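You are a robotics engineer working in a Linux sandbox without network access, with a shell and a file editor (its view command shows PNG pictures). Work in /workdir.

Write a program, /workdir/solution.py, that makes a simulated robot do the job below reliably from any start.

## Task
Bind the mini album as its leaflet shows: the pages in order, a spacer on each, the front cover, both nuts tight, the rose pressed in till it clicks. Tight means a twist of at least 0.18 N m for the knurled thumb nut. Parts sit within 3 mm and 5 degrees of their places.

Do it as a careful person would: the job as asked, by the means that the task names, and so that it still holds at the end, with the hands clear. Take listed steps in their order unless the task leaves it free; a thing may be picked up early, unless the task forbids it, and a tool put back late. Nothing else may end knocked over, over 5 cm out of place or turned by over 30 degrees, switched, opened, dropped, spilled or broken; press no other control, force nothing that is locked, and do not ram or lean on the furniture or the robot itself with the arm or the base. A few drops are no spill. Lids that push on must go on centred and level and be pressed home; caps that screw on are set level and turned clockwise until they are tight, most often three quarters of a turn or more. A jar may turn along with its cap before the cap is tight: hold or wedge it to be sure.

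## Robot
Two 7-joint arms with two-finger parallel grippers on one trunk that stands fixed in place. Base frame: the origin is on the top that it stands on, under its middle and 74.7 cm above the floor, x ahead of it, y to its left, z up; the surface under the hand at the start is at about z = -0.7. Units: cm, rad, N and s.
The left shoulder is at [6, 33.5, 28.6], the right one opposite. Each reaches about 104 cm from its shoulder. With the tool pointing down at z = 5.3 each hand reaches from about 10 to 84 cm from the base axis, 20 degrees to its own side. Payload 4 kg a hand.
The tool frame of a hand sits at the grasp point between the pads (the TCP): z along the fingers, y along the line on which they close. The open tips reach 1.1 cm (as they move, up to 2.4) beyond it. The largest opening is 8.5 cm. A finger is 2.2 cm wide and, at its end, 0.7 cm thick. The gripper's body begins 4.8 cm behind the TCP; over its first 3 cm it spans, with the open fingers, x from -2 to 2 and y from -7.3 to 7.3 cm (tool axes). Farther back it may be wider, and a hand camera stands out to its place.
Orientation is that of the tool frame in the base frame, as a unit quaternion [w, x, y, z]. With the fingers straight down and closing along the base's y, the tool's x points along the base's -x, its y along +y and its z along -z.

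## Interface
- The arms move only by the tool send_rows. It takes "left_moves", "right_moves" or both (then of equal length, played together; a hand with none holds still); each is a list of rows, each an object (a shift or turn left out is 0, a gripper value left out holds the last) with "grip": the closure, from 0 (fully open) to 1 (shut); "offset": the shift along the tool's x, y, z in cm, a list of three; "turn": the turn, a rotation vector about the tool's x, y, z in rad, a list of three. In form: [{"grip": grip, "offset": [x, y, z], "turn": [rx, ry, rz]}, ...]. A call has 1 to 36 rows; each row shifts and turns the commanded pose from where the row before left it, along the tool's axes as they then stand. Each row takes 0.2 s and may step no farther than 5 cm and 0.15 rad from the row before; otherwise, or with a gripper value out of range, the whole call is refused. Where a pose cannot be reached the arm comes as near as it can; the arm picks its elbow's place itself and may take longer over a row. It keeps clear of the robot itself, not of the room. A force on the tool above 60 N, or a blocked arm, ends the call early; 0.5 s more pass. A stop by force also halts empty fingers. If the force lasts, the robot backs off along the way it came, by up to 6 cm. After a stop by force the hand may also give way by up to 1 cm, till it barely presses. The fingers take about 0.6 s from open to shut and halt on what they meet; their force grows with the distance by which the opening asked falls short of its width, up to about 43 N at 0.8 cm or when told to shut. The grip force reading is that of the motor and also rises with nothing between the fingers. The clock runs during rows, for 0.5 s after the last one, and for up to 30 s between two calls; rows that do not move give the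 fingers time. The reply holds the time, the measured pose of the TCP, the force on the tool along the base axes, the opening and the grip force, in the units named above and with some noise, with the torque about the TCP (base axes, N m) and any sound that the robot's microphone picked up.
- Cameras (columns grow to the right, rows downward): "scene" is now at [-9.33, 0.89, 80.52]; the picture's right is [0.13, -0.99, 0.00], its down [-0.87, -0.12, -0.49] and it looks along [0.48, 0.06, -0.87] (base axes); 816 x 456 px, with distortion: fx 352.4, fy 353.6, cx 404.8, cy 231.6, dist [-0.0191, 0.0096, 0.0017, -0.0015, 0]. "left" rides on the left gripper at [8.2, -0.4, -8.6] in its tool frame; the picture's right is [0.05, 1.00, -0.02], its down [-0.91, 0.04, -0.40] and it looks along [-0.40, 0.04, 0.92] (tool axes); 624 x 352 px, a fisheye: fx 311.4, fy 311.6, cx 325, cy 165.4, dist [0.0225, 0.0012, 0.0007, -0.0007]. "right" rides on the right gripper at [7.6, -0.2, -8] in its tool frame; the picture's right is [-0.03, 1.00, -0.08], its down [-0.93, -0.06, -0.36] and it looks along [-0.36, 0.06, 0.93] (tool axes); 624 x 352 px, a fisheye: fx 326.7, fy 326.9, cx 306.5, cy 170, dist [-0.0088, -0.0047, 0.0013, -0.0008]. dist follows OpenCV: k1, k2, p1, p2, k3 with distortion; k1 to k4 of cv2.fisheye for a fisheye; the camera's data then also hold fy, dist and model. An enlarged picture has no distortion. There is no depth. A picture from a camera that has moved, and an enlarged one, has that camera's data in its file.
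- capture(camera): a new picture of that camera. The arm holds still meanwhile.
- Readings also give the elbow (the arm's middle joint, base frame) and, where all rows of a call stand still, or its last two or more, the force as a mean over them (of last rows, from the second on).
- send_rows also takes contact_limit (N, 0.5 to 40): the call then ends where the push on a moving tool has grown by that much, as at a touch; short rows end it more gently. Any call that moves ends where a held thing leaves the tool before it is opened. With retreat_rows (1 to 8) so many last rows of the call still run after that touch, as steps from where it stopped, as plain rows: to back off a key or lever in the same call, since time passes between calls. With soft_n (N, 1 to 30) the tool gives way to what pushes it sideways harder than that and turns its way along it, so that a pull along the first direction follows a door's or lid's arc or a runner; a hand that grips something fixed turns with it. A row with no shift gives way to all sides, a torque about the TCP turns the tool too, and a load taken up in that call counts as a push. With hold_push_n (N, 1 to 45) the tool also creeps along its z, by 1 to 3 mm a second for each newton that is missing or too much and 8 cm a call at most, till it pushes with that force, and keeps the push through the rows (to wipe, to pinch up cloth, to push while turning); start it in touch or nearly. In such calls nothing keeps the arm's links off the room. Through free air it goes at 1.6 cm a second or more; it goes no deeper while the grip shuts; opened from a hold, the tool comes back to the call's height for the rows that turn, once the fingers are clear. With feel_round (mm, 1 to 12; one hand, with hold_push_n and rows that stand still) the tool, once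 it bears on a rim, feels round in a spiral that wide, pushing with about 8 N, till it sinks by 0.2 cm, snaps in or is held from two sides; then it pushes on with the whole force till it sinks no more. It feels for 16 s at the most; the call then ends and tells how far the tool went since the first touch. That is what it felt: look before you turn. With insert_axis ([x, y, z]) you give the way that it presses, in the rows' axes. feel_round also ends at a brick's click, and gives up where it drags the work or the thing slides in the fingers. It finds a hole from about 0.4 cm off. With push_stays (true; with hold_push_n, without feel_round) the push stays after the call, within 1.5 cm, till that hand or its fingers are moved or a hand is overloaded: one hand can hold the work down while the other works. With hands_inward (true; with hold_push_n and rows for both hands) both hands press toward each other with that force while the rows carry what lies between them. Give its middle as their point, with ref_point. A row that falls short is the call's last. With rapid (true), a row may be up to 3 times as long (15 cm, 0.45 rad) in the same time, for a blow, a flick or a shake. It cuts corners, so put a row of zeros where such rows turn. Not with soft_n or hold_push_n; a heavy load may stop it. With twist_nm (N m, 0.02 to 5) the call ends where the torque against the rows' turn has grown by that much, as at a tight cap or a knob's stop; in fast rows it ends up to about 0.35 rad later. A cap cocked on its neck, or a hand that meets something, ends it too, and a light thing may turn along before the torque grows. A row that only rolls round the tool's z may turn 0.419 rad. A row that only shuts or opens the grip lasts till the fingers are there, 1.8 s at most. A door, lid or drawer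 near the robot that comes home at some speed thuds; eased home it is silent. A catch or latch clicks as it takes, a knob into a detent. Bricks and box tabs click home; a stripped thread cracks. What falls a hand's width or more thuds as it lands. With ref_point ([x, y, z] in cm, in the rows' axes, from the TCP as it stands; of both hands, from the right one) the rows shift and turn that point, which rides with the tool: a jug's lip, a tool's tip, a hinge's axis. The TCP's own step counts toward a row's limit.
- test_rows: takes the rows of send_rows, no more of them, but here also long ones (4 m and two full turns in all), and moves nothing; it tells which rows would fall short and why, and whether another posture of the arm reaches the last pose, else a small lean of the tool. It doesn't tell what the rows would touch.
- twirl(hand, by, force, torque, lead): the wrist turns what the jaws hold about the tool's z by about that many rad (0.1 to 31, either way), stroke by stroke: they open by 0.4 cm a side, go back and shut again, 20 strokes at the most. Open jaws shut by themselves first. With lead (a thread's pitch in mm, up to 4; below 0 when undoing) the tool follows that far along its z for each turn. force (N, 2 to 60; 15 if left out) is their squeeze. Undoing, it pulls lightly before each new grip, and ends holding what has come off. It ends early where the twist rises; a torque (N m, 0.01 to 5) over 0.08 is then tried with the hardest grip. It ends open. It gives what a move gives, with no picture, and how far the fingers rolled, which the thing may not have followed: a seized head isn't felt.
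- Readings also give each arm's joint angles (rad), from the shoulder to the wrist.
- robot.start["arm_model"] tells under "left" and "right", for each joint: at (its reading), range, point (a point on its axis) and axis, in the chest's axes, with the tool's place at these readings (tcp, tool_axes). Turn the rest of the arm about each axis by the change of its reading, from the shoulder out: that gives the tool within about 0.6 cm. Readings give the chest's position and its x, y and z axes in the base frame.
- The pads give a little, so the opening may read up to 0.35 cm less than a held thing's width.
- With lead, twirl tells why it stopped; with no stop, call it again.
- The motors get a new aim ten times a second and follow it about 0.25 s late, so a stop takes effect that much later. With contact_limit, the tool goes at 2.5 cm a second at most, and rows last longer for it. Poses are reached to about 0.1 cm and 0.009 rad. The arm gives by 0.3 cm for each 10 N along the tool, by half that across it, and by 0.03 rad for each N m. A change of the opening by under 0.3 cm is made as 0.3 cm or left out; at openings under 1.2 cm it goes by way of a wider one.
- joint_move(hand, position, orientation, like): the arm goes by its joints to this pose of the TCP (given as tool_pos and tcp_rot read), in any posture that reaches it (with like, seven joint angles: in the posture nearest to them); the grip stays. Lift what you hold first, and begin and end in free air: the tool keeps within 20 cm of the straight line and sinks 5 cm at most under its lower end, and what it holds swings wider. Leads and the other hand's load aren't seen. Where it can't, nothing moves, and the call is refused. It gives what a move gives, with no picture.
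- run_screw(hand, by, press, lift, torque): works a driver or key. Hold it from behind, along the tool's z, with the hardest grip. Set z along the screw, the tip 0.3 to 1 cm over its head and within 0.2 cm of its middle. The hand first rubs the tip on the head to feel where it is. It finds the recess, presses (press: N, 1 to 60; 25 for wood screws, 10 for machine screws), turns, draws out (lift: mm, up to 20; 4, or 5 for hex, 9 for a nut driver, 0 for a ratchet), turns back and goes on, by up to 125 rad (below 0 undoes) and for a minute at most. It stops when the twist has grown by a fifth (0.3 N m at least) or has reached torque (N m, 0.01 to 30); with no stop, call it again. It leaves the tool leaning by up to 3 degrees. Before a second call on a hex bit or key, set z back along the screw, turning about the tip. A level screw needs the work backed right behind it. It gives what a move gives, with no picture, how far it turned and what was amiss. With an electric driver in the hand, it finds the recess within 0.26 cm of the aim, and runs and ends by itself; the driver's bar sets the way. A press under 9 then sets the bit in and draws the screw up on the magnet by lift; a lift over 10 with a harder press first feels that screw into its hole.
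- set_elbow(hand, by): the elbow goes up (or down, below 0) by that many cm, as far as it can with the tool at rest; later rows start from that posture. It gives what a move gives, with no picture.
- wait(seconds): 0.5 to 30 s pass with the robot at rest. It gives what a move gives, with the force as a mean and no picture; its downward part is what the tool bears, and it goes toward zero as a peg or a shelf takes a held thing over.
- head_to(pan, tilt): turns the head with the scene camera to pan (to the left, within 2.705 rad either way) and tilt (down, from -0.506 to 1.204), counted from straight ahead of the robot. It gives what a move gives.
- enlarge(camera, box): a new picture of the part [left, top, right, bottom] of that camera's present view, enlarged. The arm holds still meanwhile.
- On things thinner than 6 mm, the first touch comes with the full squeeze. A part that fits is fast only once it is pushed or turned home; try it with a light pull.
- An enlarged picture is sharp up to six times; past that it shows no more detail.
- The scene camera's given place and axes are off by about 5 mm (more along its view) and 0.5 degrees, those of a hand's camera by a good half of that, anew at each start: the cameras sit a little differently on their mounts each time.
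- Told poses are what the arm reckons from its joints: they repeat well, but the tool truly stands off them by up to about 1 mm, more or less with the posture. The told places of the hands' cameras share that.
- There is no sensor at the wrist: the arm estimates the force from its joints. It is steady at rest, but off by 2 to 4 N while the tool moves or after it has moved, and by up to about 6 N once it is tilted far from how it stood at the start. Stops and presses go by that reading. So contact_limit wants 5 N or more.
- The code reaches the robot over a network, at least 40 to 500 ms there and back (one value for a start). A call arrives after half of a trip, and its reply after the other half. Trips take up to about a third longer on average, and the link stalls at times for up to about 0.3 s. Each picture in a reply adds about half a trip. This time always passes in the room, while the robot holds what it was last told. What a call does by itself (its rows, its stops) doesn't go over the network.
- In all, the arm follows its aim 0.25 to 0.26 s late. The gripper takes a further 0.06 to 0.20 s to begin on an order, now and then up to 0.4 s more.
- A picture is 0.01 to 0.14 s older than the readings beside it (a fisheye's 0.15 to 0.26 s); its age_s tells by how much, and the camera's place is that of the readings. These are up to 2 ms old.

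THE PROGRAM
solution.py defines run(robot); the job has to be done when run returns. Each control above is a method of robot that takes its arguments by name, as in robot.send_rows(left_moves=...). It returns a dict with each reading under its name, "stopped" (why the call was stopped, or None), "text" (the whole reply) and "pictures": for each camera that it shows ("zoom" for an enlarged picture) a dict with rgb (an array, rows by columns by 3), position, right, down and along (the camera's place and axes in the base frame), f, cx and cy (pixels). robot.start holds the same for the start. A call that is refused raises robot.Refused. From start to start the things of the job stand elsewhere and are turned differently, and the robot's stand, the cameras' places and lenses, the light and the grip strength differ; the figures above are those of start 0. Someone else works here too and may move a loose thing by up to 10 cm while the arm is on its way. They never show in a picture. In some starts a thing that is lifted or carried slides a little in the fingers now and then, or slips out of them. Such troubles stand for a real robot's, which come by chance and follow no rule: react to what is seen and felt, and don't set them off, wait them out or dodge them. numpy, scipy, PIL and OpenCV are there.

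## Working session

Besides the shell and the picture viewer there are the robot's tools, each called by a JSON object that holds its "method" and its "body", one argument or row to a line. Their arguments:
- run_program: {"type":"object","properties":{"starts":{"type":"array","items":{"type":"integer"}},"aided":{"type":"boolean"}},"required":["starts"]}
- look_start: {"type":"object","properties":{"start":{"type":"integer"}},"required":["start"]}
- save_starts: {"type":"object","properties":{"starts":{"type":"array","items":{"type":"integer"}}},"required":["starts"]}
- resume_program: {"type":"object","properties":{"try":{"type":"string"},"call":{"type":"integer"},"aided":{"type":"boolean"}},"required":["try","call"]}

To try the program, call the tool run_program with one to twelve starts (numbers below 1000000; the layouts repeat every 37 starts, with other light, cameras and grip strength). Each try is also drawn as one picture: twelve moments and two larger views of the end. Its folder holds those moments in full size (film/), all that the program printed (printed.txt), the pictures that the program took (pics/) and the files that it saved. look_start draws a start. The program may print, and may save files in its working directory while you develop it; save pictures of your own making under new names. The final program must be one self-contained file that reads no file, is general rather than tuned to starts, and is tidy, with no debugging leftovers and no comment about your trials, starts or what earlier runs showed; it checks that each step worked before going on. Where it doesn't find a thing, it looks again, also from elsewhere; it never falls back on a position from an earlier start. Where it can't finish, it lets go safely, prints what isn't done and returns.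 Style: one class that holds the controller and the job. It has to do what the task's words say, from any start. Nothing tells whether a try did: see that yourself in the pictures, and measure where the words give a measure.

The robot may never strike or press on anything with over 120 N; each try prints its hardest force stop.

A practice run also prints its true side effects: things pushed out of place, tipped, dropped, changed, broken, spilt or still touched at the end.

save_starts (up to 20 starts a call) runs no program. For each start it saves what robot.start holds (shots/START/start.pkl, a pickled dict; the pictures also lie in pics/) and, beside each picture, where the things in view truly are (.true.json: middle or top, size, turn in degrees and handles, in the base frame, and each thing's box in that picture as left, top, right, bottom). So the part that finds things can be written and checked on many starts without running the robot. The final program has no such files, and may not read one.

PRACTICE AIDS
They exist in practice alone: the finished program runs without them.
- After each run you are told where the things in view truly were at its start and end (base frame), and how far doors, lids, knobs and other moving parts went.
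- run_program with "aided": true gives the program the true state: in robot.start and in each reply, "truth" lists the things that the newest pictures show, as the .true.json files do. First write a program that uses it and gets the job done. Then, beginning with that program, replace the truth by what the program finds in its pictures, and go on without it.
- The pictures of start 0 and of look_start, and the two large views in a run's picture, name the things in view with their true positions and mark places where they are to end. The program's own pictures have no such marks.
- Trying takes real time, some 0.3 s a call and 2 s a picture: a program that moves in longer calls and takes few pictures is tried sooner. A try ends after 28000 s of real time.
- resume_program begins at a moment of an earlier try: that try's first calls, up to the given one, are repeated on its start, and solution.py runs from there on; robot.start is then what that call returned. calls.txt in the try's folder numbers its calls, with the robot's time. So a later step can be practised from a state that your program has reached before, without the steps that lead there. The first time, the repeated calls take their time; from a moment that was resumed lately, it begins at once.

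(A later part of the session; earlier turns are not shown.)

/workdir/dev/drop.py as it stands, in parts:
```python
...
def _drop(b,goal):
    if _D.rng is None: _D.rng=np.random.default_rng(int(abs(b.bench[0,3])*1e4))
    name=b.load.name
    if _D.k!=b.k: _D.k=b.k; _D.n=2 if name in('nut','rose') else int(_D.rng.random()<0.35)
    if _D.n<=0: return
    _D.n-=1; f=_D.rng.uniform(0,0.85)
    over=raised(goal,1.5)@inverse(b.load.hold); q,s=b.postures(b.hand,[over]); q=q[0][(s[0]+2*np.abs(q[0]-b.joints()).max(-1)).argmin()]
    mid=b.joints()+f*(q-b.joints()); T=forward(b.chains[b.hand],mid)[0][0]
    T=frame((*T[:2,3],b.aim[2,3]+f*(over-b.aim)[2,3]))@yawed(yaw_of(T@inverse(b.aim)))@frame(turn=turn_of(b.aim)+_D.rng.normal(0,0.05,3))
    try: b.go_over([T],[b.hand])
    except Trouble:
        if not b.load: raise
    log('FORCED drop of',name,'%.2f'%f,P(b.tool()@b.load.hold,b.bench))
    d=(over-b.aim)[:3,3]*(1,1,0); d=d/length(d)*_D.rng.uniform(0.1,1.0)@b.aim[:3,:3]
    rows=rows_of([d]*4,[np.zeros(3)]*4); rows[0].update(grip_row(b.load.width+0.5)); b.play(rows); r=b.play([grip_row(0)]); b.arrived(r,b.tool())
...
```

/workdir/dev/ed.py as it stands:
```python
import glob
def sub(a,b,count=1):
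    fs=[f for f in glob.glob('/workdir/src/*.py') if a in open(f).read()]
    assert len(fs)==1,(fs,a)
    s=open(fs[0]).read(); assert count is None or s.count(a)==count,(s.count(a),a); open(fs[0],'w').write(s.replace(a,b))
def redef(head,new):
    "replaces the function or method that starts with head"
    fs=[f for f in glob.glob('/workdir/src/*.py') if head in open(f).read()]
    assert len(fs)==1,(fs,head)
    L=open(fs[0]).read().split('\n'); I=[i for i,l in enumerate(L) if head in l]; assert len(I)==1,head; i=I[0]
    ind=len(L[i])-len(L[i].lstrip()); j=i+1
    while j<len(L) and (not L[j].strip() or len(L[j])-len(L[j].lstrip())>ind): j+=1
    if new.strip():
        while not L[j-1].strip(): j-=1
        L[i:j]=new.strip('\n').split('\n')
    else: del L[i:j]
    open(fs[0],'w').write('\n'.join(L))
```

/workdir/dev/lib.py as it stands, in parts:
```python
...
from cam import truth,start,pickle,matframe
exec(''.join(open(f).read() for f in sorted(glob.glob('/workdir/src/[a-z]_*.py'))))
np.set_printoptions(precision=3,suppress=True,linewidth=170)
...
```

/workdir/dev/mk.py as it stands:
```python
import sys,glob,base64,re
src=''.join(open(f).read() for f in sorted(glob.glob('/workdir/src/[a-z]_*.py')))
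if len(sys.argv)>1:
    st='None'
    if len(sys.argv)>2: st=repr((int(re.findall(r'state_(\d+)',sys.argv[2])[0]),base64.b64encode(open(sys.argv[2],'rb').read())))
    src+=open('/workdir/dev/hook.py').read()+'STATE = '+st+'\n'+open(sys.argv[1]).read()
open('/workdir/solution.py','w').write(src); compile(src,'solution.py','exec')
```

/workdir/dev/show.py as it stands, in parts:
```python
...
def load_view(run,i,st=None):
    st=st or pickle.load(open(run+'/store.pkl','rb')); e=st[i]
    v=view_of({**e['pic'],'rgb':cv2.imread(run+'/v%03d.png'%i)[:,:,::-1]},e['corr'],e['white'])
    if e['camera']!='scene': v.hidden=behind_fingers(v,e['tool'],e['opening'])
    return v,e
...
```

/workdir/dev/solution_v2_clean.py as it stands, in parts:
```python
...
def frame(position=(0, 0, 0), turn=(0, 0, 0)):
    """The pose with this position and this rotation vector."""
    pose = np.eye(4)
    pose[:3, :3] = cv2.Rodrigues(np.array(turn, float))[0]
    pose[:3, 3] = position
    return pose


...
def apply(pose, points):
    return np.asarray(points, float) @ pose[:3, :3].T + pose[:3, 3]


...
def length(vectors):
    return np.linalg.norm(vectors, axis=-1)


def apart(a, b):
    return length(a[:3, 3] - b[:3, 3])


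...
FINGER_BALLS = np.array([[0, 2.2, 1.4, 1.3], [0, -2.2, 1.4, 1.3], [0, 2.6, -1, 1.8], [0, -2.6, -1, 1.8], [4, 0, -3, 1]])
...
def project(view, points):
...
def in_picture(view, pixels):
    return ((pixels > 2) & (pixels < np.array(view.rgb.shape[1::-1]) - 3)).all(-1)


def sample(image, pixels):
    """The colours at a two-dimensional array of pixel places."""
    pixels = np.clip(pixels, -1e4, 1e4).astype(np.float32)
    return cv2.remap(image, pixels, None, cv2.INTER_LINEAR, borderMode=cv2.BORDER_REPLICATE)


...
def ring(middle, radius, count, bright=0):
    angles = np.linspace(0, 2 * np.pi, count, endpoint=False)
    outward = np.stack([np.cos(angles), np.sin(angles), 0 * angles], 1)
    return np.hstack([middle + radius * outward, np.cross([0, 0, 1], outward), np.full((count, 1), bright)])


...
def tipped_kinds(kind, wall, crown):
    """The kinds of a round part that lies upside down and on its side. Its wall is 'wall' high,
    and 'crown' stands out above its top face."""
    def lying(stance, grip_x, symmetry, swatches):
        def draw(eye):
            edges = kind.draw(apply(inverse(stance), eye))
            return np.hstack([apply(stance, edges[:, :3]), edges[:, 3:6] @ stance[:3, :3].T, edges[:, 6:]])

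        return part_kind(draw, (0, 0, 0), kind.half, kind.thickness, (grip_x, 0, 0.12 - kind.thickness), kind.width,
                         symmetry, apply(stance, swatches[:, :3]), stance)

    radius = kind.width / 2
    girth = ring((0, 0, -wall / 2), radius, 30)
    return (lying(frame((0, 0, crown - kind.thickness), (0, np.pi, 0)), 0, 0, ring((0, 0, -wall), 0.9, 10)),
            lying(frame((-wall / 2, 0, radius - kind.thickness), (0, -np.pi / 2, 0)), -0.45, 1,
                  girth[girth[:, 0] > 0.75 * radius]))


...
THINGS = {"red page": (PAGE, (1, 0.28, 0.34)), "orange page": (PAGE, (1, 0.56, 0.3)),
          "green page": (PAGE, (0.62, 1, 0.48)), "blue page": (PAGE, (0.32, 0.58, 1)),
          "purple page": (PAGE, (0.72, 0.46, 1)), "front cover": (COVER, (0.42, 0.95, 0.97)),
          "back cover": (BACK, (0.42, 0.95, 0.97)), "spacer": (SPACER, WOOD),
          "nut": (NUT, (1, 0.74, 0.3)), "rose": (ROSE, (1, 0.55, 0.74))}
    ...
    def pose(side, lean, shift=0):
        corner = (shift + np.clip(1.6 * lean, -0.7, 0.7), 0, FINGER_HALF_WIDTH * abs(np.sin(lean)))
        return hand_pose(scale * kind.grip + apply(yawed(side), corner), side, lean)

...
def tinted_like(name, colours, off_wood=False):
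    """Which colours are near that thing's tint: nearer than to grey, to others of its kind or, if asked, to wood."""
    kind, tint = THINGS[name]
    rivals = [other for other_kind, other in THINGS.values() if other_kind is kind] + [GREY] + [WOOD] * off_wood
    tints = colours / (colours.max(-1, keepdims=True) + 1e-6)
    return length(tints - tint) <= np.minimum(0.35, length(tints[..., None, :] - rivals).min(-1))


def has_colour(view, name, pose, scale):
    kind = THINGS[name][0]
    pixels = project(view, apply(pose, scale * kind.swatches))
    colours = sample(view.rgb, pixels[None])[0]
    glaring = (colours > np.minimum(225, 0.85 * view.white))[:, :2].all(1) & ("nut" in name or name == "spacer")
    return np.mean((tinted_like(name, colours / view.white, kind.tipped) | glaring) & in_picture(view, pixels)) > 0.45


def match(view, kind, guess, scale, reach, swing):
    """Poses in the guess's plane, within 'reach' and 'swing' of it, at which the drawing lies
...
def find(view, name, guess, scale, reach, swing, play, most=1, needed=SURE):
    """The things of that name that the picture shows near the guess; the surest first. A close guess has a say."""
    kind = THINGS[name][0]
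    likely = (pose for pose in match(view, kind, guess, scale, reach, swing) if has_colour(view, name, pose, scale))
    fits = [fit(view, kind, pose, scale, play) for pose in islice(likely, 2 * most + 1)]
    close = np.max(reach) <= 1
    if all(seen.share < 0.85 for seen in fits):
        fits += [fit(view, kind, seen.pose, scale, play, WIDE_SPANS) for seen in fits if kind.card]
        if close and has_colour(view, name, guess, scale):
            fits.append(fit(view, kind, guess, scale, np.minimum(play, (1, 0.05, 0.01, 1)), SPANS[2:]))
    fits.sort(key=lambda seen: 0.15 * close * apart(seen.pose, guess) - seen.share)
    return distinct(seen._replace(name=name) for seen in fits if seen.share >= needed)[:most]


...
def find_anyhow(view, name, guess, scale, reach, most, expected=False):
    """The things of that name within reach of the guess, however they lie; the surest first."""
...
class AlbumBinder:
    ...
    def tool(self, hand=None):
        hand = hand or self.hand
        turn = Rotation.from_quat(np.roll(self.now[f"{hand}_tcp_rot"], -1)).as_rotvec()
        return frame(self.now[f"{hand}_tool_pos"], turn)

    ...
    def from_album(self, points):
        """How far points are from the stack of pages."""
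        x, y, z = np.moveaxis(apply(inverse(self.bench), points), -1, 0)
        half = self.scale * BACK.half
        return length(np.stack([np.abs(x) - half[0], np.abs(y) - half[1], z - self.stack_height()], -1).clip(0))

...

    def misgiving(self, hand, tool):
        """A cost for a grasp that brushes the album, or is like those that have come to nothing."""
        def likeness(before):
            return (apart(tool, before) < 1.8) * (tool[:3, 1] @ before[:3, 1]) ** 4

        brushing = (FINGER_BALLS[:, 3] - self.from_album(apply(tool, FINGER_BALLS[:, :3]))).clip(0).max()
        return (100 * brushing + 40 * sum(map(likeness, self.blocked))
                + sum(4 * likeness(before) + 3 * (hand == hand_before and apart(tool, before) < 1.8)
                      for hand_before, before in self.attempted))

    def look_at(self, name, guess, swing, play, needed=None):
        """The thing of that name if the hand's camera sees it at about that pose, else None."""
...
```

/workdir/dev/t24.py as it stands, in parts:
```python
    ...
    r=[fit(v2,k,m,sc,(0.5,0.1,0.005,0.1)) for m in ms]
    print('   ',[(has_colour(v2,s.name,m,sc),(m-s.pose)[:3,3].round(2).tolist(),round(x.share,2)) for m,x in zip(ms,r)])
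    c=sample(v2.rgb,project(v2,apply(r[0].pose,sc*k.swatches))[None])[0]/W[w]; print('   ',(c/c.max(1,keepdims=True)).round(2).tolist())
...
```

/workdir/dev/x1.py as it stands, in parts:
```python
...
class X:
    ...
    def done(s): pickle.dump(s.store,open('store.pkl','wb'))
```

```bash
cd /workdir && sed -n 1,14p dev/show.py | cut -c1-220; ls runs | cut -c1-3 | uniq -c | tail -14 | tr '\n' ' '; python3 - <<'E'
import pickle,glob
n=0
for r in sorted(glob.glob('/workdir/runs/0[123]*')):
    try: st=pickle.load(open(r+'/store.pkl','rb'))
    except Exception: continue
    c=[(e['camera']=='scene') for e in st if 'albums' in e and any(t['name'].startswith(('knurl','resin')) and t['tilt']>60 for t in e.get('truth') or [])]
    if c: print(r[-12:],sum(c),len(c)-sum(c),end='; ')
print([t for t in st[0]['truth'] if t['name'].startswith('resin')])
E
```

```text
exec(open('/workdir/dev/lib.py').read())
def load_view(run,i,st=None):
    st=st or pickle.load(open(run+'/store.pkl','rb')); e=st[i]
    v=view_of({**e['pic'],'rgb':cv2.imread(run+'/v%03d.png'%i)[:,:,::-1]},e['corr'],e['white'])
    if e['camera']!='scene': v.hidden=behind_fingers(v,e['tool'],e['opening'])
    return v,e
if __name__=='__main__' and len(sys.argv)>3:
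    run=glob.glob('/workdir/runs/'+sys.argv[1])[-1]; size=int(sys.argv[2]); st=pickle.load(open(run+'/store.pkl','rb')); ims=[]
    for a in sys.argv[3:]:
        v,e=load_view(run,int(a)%len(st),st); F=sorted(e['fits'],key=lambda f:-f[2])[:1]
        im=overlay(v,[((THINGS[f[0]][0] if f[0] in THINGS else globals()[f[0]]),f[1],e['scale']) for f in F]); k=size/im.shape[1]
        im=cv2.resize(im,None,fx=k,fy=k,interpolation=cv2.INTER_AREA); cv2.putText(im,a+' '+' '.join('%.2f'%f[2] for f in F),(3,16),0,.55,(255,255,0),2); ims.append(im)
    tile(ims,min(len(ims),1600//size))
      2 021       6 022       1 023       6 024      10 025       2 026       1 027      12 028      12 029      10 030      12 031       5 032      12 033      12 034 /020_start75 10 69; /020_start83 5 27; s/021_start0 10 31; s/021_start3 31 45; /022_start41 12 95; /022_start60 37 20; 030_start145 50 38; 030_start148 4 6; 030_start150 8 13; 030_start152 44 98; 030_start153 8 5; 030_start154 20 26; 030_start156 196 95; 030_start161 24 31; 030_start169 16 18; [{'name': 'resin rose', 'centre': [42.8, 7.1, 1.0], 'size': [3.0, 3.0, 1.8], 'yaw': -80.0, 'tilt': 0, 'foot_top_z': [0.1, 1.9]}]
```

```bash
cd /workdir && cat > dev/t25.py <<'E'
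import sys,re; sys.argv=sys.argv[:1]
exec(open('/workdir/dev/show.py').read().split("if __name__")[0])
name='nut on its side'; k=THINGS[name][0]
inner=apply(k.stance,ring((0,0,-0.4),0.8,10)[:,:3])
R=[];F=[]
for r in sorted(glob.glob('/workdir/runs/0[23]*')):
    try: st=pickle.load(open(r+'/store.pkl','rb'))
    except Exception: continue
    for i,e in enumerate(st):
        T=[t for t in e.get('truth') or [] if t['name'].startswith('knurl') and 75<t['tilt']<105]
        fs=[f for f in e['fits'] if f[0]==name and f[2]>0.5 and any(length(f[1][:2,3]-t['centre'][:2])<1.5 for t in T)]
        if not fs or 'albums' not in e: continue
        f=max(fs,key=lambda f:f[2]); v,_=load_view(r,i,st); row=[]
        for sw in (k.swatches,inner):
            c=sample(v.rgb,project(v,apply(f[1],e['scale']*sw))[None])[0]/v.white
            row+=[tinted_like(name,c,True).mean(),tinted_like(name,c,False).mean()]
        R.append((e['camera']=='scene',r[-3:]+':%d'%i,f[2],*row))
for sc in (True,False):
    A=[x for x in R if x[0]==sc]; print('scene' if sc else 'hand',len(A))
    for j,t in enumerate(('share','girth offwood','girth','inner offwood','inner')):
        s=sorted(A,key=lambda x:x[2+j]); print('  ',t,'med %.2f'%s[len(s)//2][2+j],'fail',sum(x[2+j]<=0.45 for x in A),' '.join('%.2f(%s)'%(x[2+j],x[1]) for x in s[:6]))
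E
python3 dev/t25.py
```

```text
scene 77
   share med 0.89 fail 0 0.52(145:234) 0.64(145:297) 0.64(145:291) 0.69(145:285) 0.72(145:309) 0.72(t60:138)
   girth offwood med 0.71 fail 8 0.00(145:285) 0.00(145:291) 0.00(145:297) 0.14(145:303) 0.14(145:309) 0.43(145:234)
   girth med 0.86 fail 8 0.14(145:291) 0.29(145:285) 0.29(145:297) 0.29(145:303) 0.43(145:234) 0.43(145:302)
   inner offwood med 0.80 fail 9 0.00(145:234) 0.10(145:291) 0.30(145:285) 0.30(145:297) 0.30(145:309) 0.40(t60:178)
   inner med 0.90 fail 4 0.30(145:234) 0.40(145:291) 0.40(145:302) 0.40(145:308) 0.50(145:285) 0.50(145:297)
hand 181
   share med 0.79 fail 0 0.51(145:269) 0.59(161:127) 0.60(169:139) 0.61(rt3:23) 0.64(154:199) 0.65(161:179)
   girth offwood med 0.86 fail 2 0.43(145:247) 0.43(145:269) 0.57(145:254) 0.57(145:261) 0.57(145:268) 0.57(145:274)
   girth med 1.00 fail 1 0.43(145:269) 0.71(145:282) 0.71(145:294) 0.71(150:165) 0.71(153:183) 0.71(154:164)
   inner offwood med 1.00 fail 8 0.20(145:305) 0.20(145:311) 0.30(145:248) 0.30(145:299) 0.40(145:255) 0.40(145:262)
   inner med 1.00 fail 1 0.40(145:269) 0.70(169:139) 0.70(169:152) 0.80(t60:137) 0.80(t60:164) 0.80(t60:173)
```

```bash
cd /workdir && cp -r src dev/src_bak8 && python3 - <<'E'
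exec(open('dev/ed.py').read())
sub("def has_colour(view, name, pose, scale):","def has_colour(view, name, pose, scale, off_wood=False):")
sub("tinted_like(name, colours / view.white, kind.tipped)","tinted_like(name, colours / view.white, off_wood)")
sub('''    kind = THINGS[name][0]
    likely = (pose for pose in match(view, kind, guess, scale, reach, swing) if has_colour(view, name, pose, scale))
''','''    kind, close = THINGS[name][0], np.max(reach) <= 1
    likely = (pose for pose in match(view, kind, guess, scale, reach, swing)
              if has_colour(view, name, pose, scale, kind.tipped and not close))
''')
sub("    close = np.max(reach) <= 1\n","")
sub('''            return np.hstack([apply(stance, edges[:, :3]), edges[:, 3:6] @ stance[:3, :3].T, edges[:, 6:]])
''','''            bright = edges[:, 6:] * round(abs(stance[2, 2]))
            return np.hstack([apply(stance, edges[:, :3]), edges[:, 3:6] @ stance[:3, :3].T, bright])
''')
sub('''    girth = ring((0, 0, -wall / 2), radius, 30)
''','''    girth, core = ring((0, 0, -wall / 2), radius, 30), ring((0, 0, -wall / 2), 0.65 * radius, 7)
''')
sub("girth[girth[:, 0] > 0.75 * radius]))","np.vstack([girth[girth[:, 0] > 0.75 * radius], core])))")
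redef("def misgiving(self, hand, tool):",'''
    def misgiving(self, hand, tool):
        """A cost for a grasp that brushes the album, or is like those that have come to nothing."""
        def likeness(before, axis):
            return (tool[:3, axis] @ before[:3, axis]) ** 4

        brushing = (FINGER_BALLS[:, 3] - self.from_album(apply(tool, FINGER_BALLS[:, :3]))).clip(0).max()
        return (100 * brushing + sum(40 * likeness(before, 1) for before in self.blocked if apart(tool, before) < 1.8)
                + sum(3 * (hand == hand_before) + 4 * likeness(before, 1) + 12 * likeness(before, 0) ** 4
                      for hand_before, before in self.attempted if apart(tool, before) < 1.8))
''')
E
sed -i 's/has_colour(v2,s.name,m,sc)/has_colour(v2,s.name,m,sc,True)/; /c=sample/d' dev/t24.py; python3 dev/t24.py 2>&1| sed 's/np.float64//g;s/np\.//g' | tail -16; python3 - <<'E'
import glob,re,json
from PIL import Image,ImageDraw
fs=sorted(glob.glob('/workdir/runs/034_start230/pics/*_zoom.png'),key=lambda f:int(re.findall(r'(\d+)_zoom',f)[0]))
hand=[f for f in fs[-20:] if json.load(open(f[:-3]+'json'))['position'][2]<60]
W=Image.new('RGB',(1500,500))
for i,f in enumerate(hand[-11:]):
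    im=Image.open(f); im.thumbnail((250,250)); ImageDraw.Draw(im).text((2,2),f[-12:-9],fill='yellow'); W.paste(im,(i%6*250,i//6*250))
im=Image.open(fs[1]); w,h=im.size; im=im.crop((int(w*.45),int(h*.65),int(w*.75),h)); im.thumbnail((250,250)); W.paste(im,(1250,250))
W.save('/workdir/dev/b.png')
E
```

```text
[array([180.277, 175.972, 181.4  ], dtype=float32), array([206.596, 196.865, 204.512], dtype=float32)]
600 0 nut on its side 0.92 [ 38.165 -27.687   0.875] -0.7853339126421398
    [(True_, [-0.06, 0.17, -0.0], (0.83))]
600 1 nut on its side 0.92 [ 38.165 -27.687   0.875] -0.7853339126421398
    [(False_, [-0.06, 0.17, -0.0], (0.83))]
616 0 nut on its side 0.90 [ 38.16  -27.678   0.901] -0.7835982239349288
    [(True_, [-0.06, 0.17, -0.0], (0.79))]
616 1 nut on its side 0.90 [ 38.16  -27.678   0.901] -0.7835982239349288
    [(True_, [-0.06, 0.17, -0.0], (0.79))]
647 0 nut on its side 0.90 [ 38.155 -28.313   0.981] -0.782781161832617
    [(True_, [-0.0, 0.11, -0.0], (0.86))]
647 1 nut on its side 0.90 [ 38.155 -28.313   0.981] -0.782781161832617
    [(True_, [-0.0, 0.11, -0.0], (0.86))]
696 0 nut on its side 0.90 [ 38.161 -27.665   0.895] -0.7814202982027645
    [(False_, [-0.06, 0.06, -0.0], (0.8))]
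696 1 none
```

View /workdir/dev/b.png

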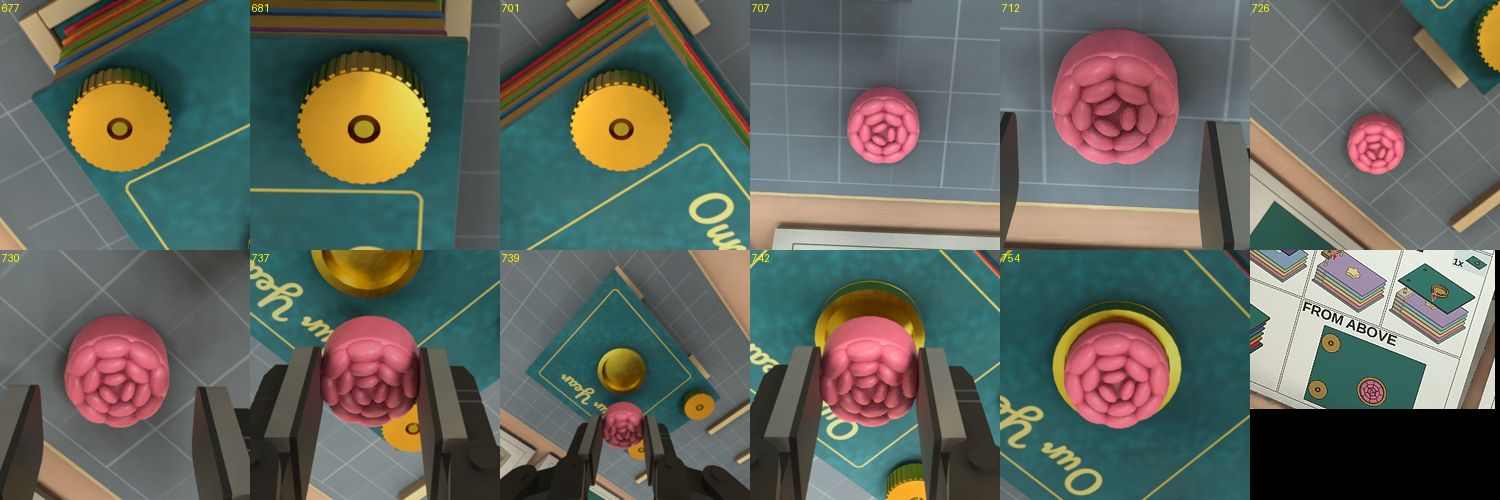

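```bash
cd /workdir && python3 - <<'E'
exec(open('dev/ed.py').read())
redef("def has_colour(view, name, pose, scale, off_wood=False):",'''
def has_colour(view, name, pose, scale, off_wood=False):
    """Whether the thing's colour shows at that pose. What is dark isn't taken for wood."""
    kind = THINGS[name][0]
    pixels = project(view, apply(pose, scale * kind.swatches))
    colours = sample(view.rgb, pixels[None])[0] / view.white
    glaring = (colours > np.minimum(225 / view.white, 0.85))[:, :2].all(1) & ("nut" in name or name == "spacer")
    tinted = np.where(colours.max(1) < 0.45, tinted_like(name, colours), tinted_like(name, colours, off_wood))
    return np.mean((tinted | glaring) & in_picture(view, pixels)) > 0.45
''')
E
python3 dev/t24.py 2>&1| sed 's/np.float64//g;s/np\.//g' | tail -16 | grep -c True_
cat > dev/t26.py <<'E'
import sys,re; src=sys.argv[1]; sys.argv=sys.argv[:1]
exec(open('/workdir/dev/lib.py').read().replace("/workdir/src/",src+'/'))
exec(open('/workdir/dev/show.py').read().split("if __name__")[0].split('\n',1)[1])
from multiprocessing import Pool
from collections import Counter
cv2.setNumThreads(1)
def work(r):
    try: st=pickle.load(open(r+'/store.pkl','rb'))
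    except Exception: return []
    out=[]; done=set()
    for i,e in enumerate(st):
        for name,key in (('nut','knurl'),('rose','resin')):
            T=[t for t in e.get('truth') or [] if t['name'].startswith(key)]
            fs=[f for f in e['fits'] if f[0]==name+' on its side']
            if not fs or 'albums' not in e: continue
            scene=e['camera']=='scene'; v,_=load_view(r,i,st); z=e['albums']['left'][2,3]+0.9
            ray=v.pose[:3,:3]@[*((np.array(v.rgb.shape[1::-1])/2-v.centre)/v.focal),1]; c=v.pose[:3,3]+ray*(z-v.pose[2,3])/ray[2]
            reach=np.array([21,24]) if scene else 3 if v.focal[0]>600 else 15
            S=[t for t in T if 80<t['tilt']<100 and (np.abs(t['centre'][:2]-c[:2])<reach-0.5).all() and abs(t['centre'][2]-z)<0.6]
            sig=(name,scene,str([t['centre'] for t in S]),str((v.pose[:3,3]/3).round()),str((c/8).round()))
            if sig in done or scene and not S and i%3: continue
            done.add(sig)
            f=find_anyhow(v,name,frame(c),e['scale'],reach,5 if np.max(reach)>3 else 2,np.max(reach)==3); tag=name+(' scene' if scene else ' hand%d'%reach)
            out.append((tag+' views',))
            for t in S: out.append((tag+(' hit' if any('side' in s.name and length(s.pose[:2,3]-t['centre'][:2])<2.2 for s in f) else ' MISS'),r[-3:],i))
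            out+=[(tag+' FALSE',r[-3:],i,round(float(s.share),2)) for s in f if 'side' in s.name and all(length(s.pose[:2,3]-t['centre'][:2])>(6 if t['centre'][2]>4 else 2.5) for t in T)]
    return out
if __name__=='__main__':
    with Pool(2) as p: R=sum(p.map(work,sorted(glob.glob('/workdir/runs/02[012]*')+glob.glob('/workdir/runs/030*')),1),[])
    print(sorted(Counter(r[0] for r in R).items())); print([r for r in R if 'MISS' in r[0] or 'FALSE' in r[0]][:16])
E
time python3 dev/t26.py /workdir/dev/src_bak8; time python3 dev/t26.py /workdir/src
```

```text
8
[('nut hand15 FALSE', 2), ('nut hand15 MISS', 1), ('nut hand15 hit', 1), ('nut hand15 views', 92), ('nut hand3 MISS', 3), ('nut hand3 hit', 58), ('nut hand3 views', 179), ('nut scene FALSE', 2), ('nut scene MISS', 1), ('nut scene hit', 18), ('nut scene views', 57), ('rose hand15 FALSE', 1), ('rose hand15 MISS', 1), ('rose hand15 views', 48), ('rose hand3 FALSE', 1), ('rose hand3 MISS', 1), ('rose hand3 hit', 18), ('rose hand3 views', 63), ('rose scene MISS', 1), ('rose scene hit', 3), ('rose scene views', 19)]
[('rose hand15 MISS', 'rt3', 57), ('nut hand15 FALSE', 't44', 146, 0.9), ('nut scene FALSE', '145', 147, 0.8), ('nut hand15 FALSE', '145', 151, 0.8), ('nut hand3 MISS', '145', 269), ('nut scene MISS', '145', 285), ('nut hand3 MISS', '150', 176), ('nut scene FALSE', '153', 150, 0.81), ('rose hand3 FALSE', '153', 235, 0.65), ('rose hand15 FALSE', '153', 240, 0.8), ('nut hand3 MISS', '154', 199), ('nut hand15 MISS', '161', 143), ('rose scene MISS', '161', 206), ('rose hand3 MISS', '161', 211)]
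Still running in the background as job /tmp/bash_jobs.1000/490adf0c2630 (pid 12460).
real	5m29.821s
user	10m29.980s
sys	0m7.028s
```

```bash
tail -2 /tmp/bash_jobs.1000/490adf0c2630/stdout
```

```text
[('nut hand15 FALSE', 3), ('nut hand15 MISS', 1), ('nut hand15 hit', 1), ('nut hand15 views', 92), ('nut hand3 MISS', 1), ('nut hand3 hit', 60), ('nut hand3 views', 179), ('nut scene FALSE', 1), ('nut scene MISS', 2), ('nut scene hit', 17), ('nut scene views', 57), ('rose hand15 FALSE', 1), ('rose hand15 MISS', 1), ('rose hand15 views', 48), ('rose hand3 FALSE', 2), ('rose hand3 MISS', 1), ('rose hand3 hit', 18), ('rose hand3 views', 63), ('rose scene FALSE', 2), ('rose scene MISS', 1), ('rose scene hit', 3), ('rose scene views', 19)]
[('rose hand15 MISS', 'rt3', 57), ('nut hand15 FALSE', 't44', 146, 0.9), ('nut hand15 FALSE', 't47', 173, 0.84), ('nut hand15 FALSE', '145', 151, 0.8), ('nut hand3 MISS', '145', 269), ('nut scene MISS', '145', 285), ('rose hand3 FALSE', '150', 210, 0.73), ('nut scene FALSE', '153', 150, 0.81), ('rose hand3 FALSE', '153', 235, 0.65), ('rose hand15 FALSE', '153', 240, 0.8), ('rose scene FALSE', '154', 234, 0.86), ('nut scene MISS', '161', 134), ('nut hand15 MISS', '161', 143), ('rose scene MISS', '161', 206), ('rose scene FALSE', '161', 207, 0.8), ('rose hand3 MISS', '161', 211)]
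```

```bash
cd /workdir && python3 - <<'E'
from PIL import Image
W=Image.new('RGB',(1500,300))
for i,(r,n) in enumerate(((150,210),(153,235),(154,234),(161,207),(161,134))):
    im=Image.open(f'runs/030_start{r}/v{n:03d}.png'); im.thumbnail((300,300)); W.paste(im,(i*300,0))
W.save('dev/a.png')
E
grep -h "v210 \|v235 " runs/030_start15[03]/log.txt | cut -c1-170
```

```text
1077 2069.2  look_at v210 rose on its side [0.72] [-2.3   1.67 -1.29] [ 0.01   0.01  -1.553] | album: [ -5.97 -10.74   5.62] [-0.021 -0.02   3.139] 
 898 1812.7  look_at v210 nut [0.94, 0.21] [ 0.03  0.07 -0.02] [ 0.002 -0.002 -0.   ] | album: [3.45 0.03 9.07] [ 0.004 -0.002 -0.001]
1061 2182.0  look_at v235 rose on its side [0.62, 0.61, 0.59] None | album: None 
```

View /workdir/dev/a.png

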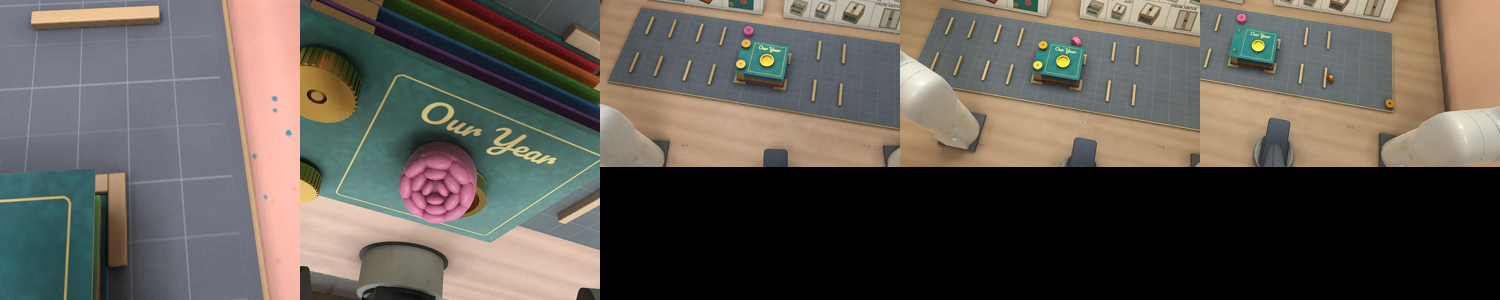

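```bash
cd /workdir && python3 - <<'E'
exec(open('dev/ed.py').read())
sub('''    tinted = np.where(colours.max(1) < 0.45, tinted_like(name, colours), tinted_like(name, colours, off_wood))
    return np.mean((tinted | glaring) & in_picture(view, pixels)) > 0.45''','''    dim = (colours < 0.45).all(1) & tinted_like(name, colours) & ("nut" in name)
    return np.mean((tinted_like(name, colours, off_wood) | glaring | dim) & in_picture(view, pixels)) > 0.45''')
sub("What is dark isn't taken for wood.","Brass may glare or, mirroring the mat, look like dim wood.")
E
python3 - <<'E'
import glob,re
from collections import Counter
C=Counter()
for f in sorted(glob.glob('/workdir/runs/02[3-9]*/log.txt')):
    L=open(f).read().split('\n')
    for i,l in enumerate(L):
        if 'has slipped' in l and not any('FORCED drop' in x for x in L[i-4:i]):
            s=[x for x in L[i:] if 'FORCED search' in x][:1]
            print(f[14:26],l.split('TROUBLE in')[1][:28],s and s[0].split('] [',1)[-1][:60])
E
```

```text
024_start41/  swing the red page has slip ([-0.3, -3.8, 0.5], 1)]
025_start113  pick_up the front cover has ([-4.3, -19.1, 1.1], 0)]
025_start117  swing the nut has slipped o ([3.1, -32.5, 0.3], 0)]
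025_start118  pick_up the front cover has ([-4.4, -19.7, 1.0], 0)]
025_start122  pick_up the spacer has slip ([9.6, -30.1, 0.1], 0)]
025_start122  pick_up the purple page has ([-5.2, 19.3, 0.9], 0)]
025_start122  swing the nut has slipped o ([5.9, -7.5, 0.7], 0)]
029_start140  pick_up the front cover has ([-6.6, -20.0, 1.0], 0)]
029_start143  swing the spacer has slippe ([6.1, -26.7, 0.6], 6)]
029_start145  swing the red page has slip ([2.4, -0.9, 2.8], 24)]
029_start157  pick_up the front cover has ([-4.9, -18.4, 1.0], 0)]
```

```bash
cd /workdir && sed -e "s/f=_D.rng.uniform(0,0.85)/f=max(0,_D.rng.uniform(-0.5,0.8))/; s/_D.rng.random()<0.35/_D.rng.random()<0.5/" dev/drop.py > dev/drop2.py && python3 dev/mk.py dev/drop2.py && awk 'length>120' src/*.py; cp -r src dev/src_bak9
```

```text
(no output)
```

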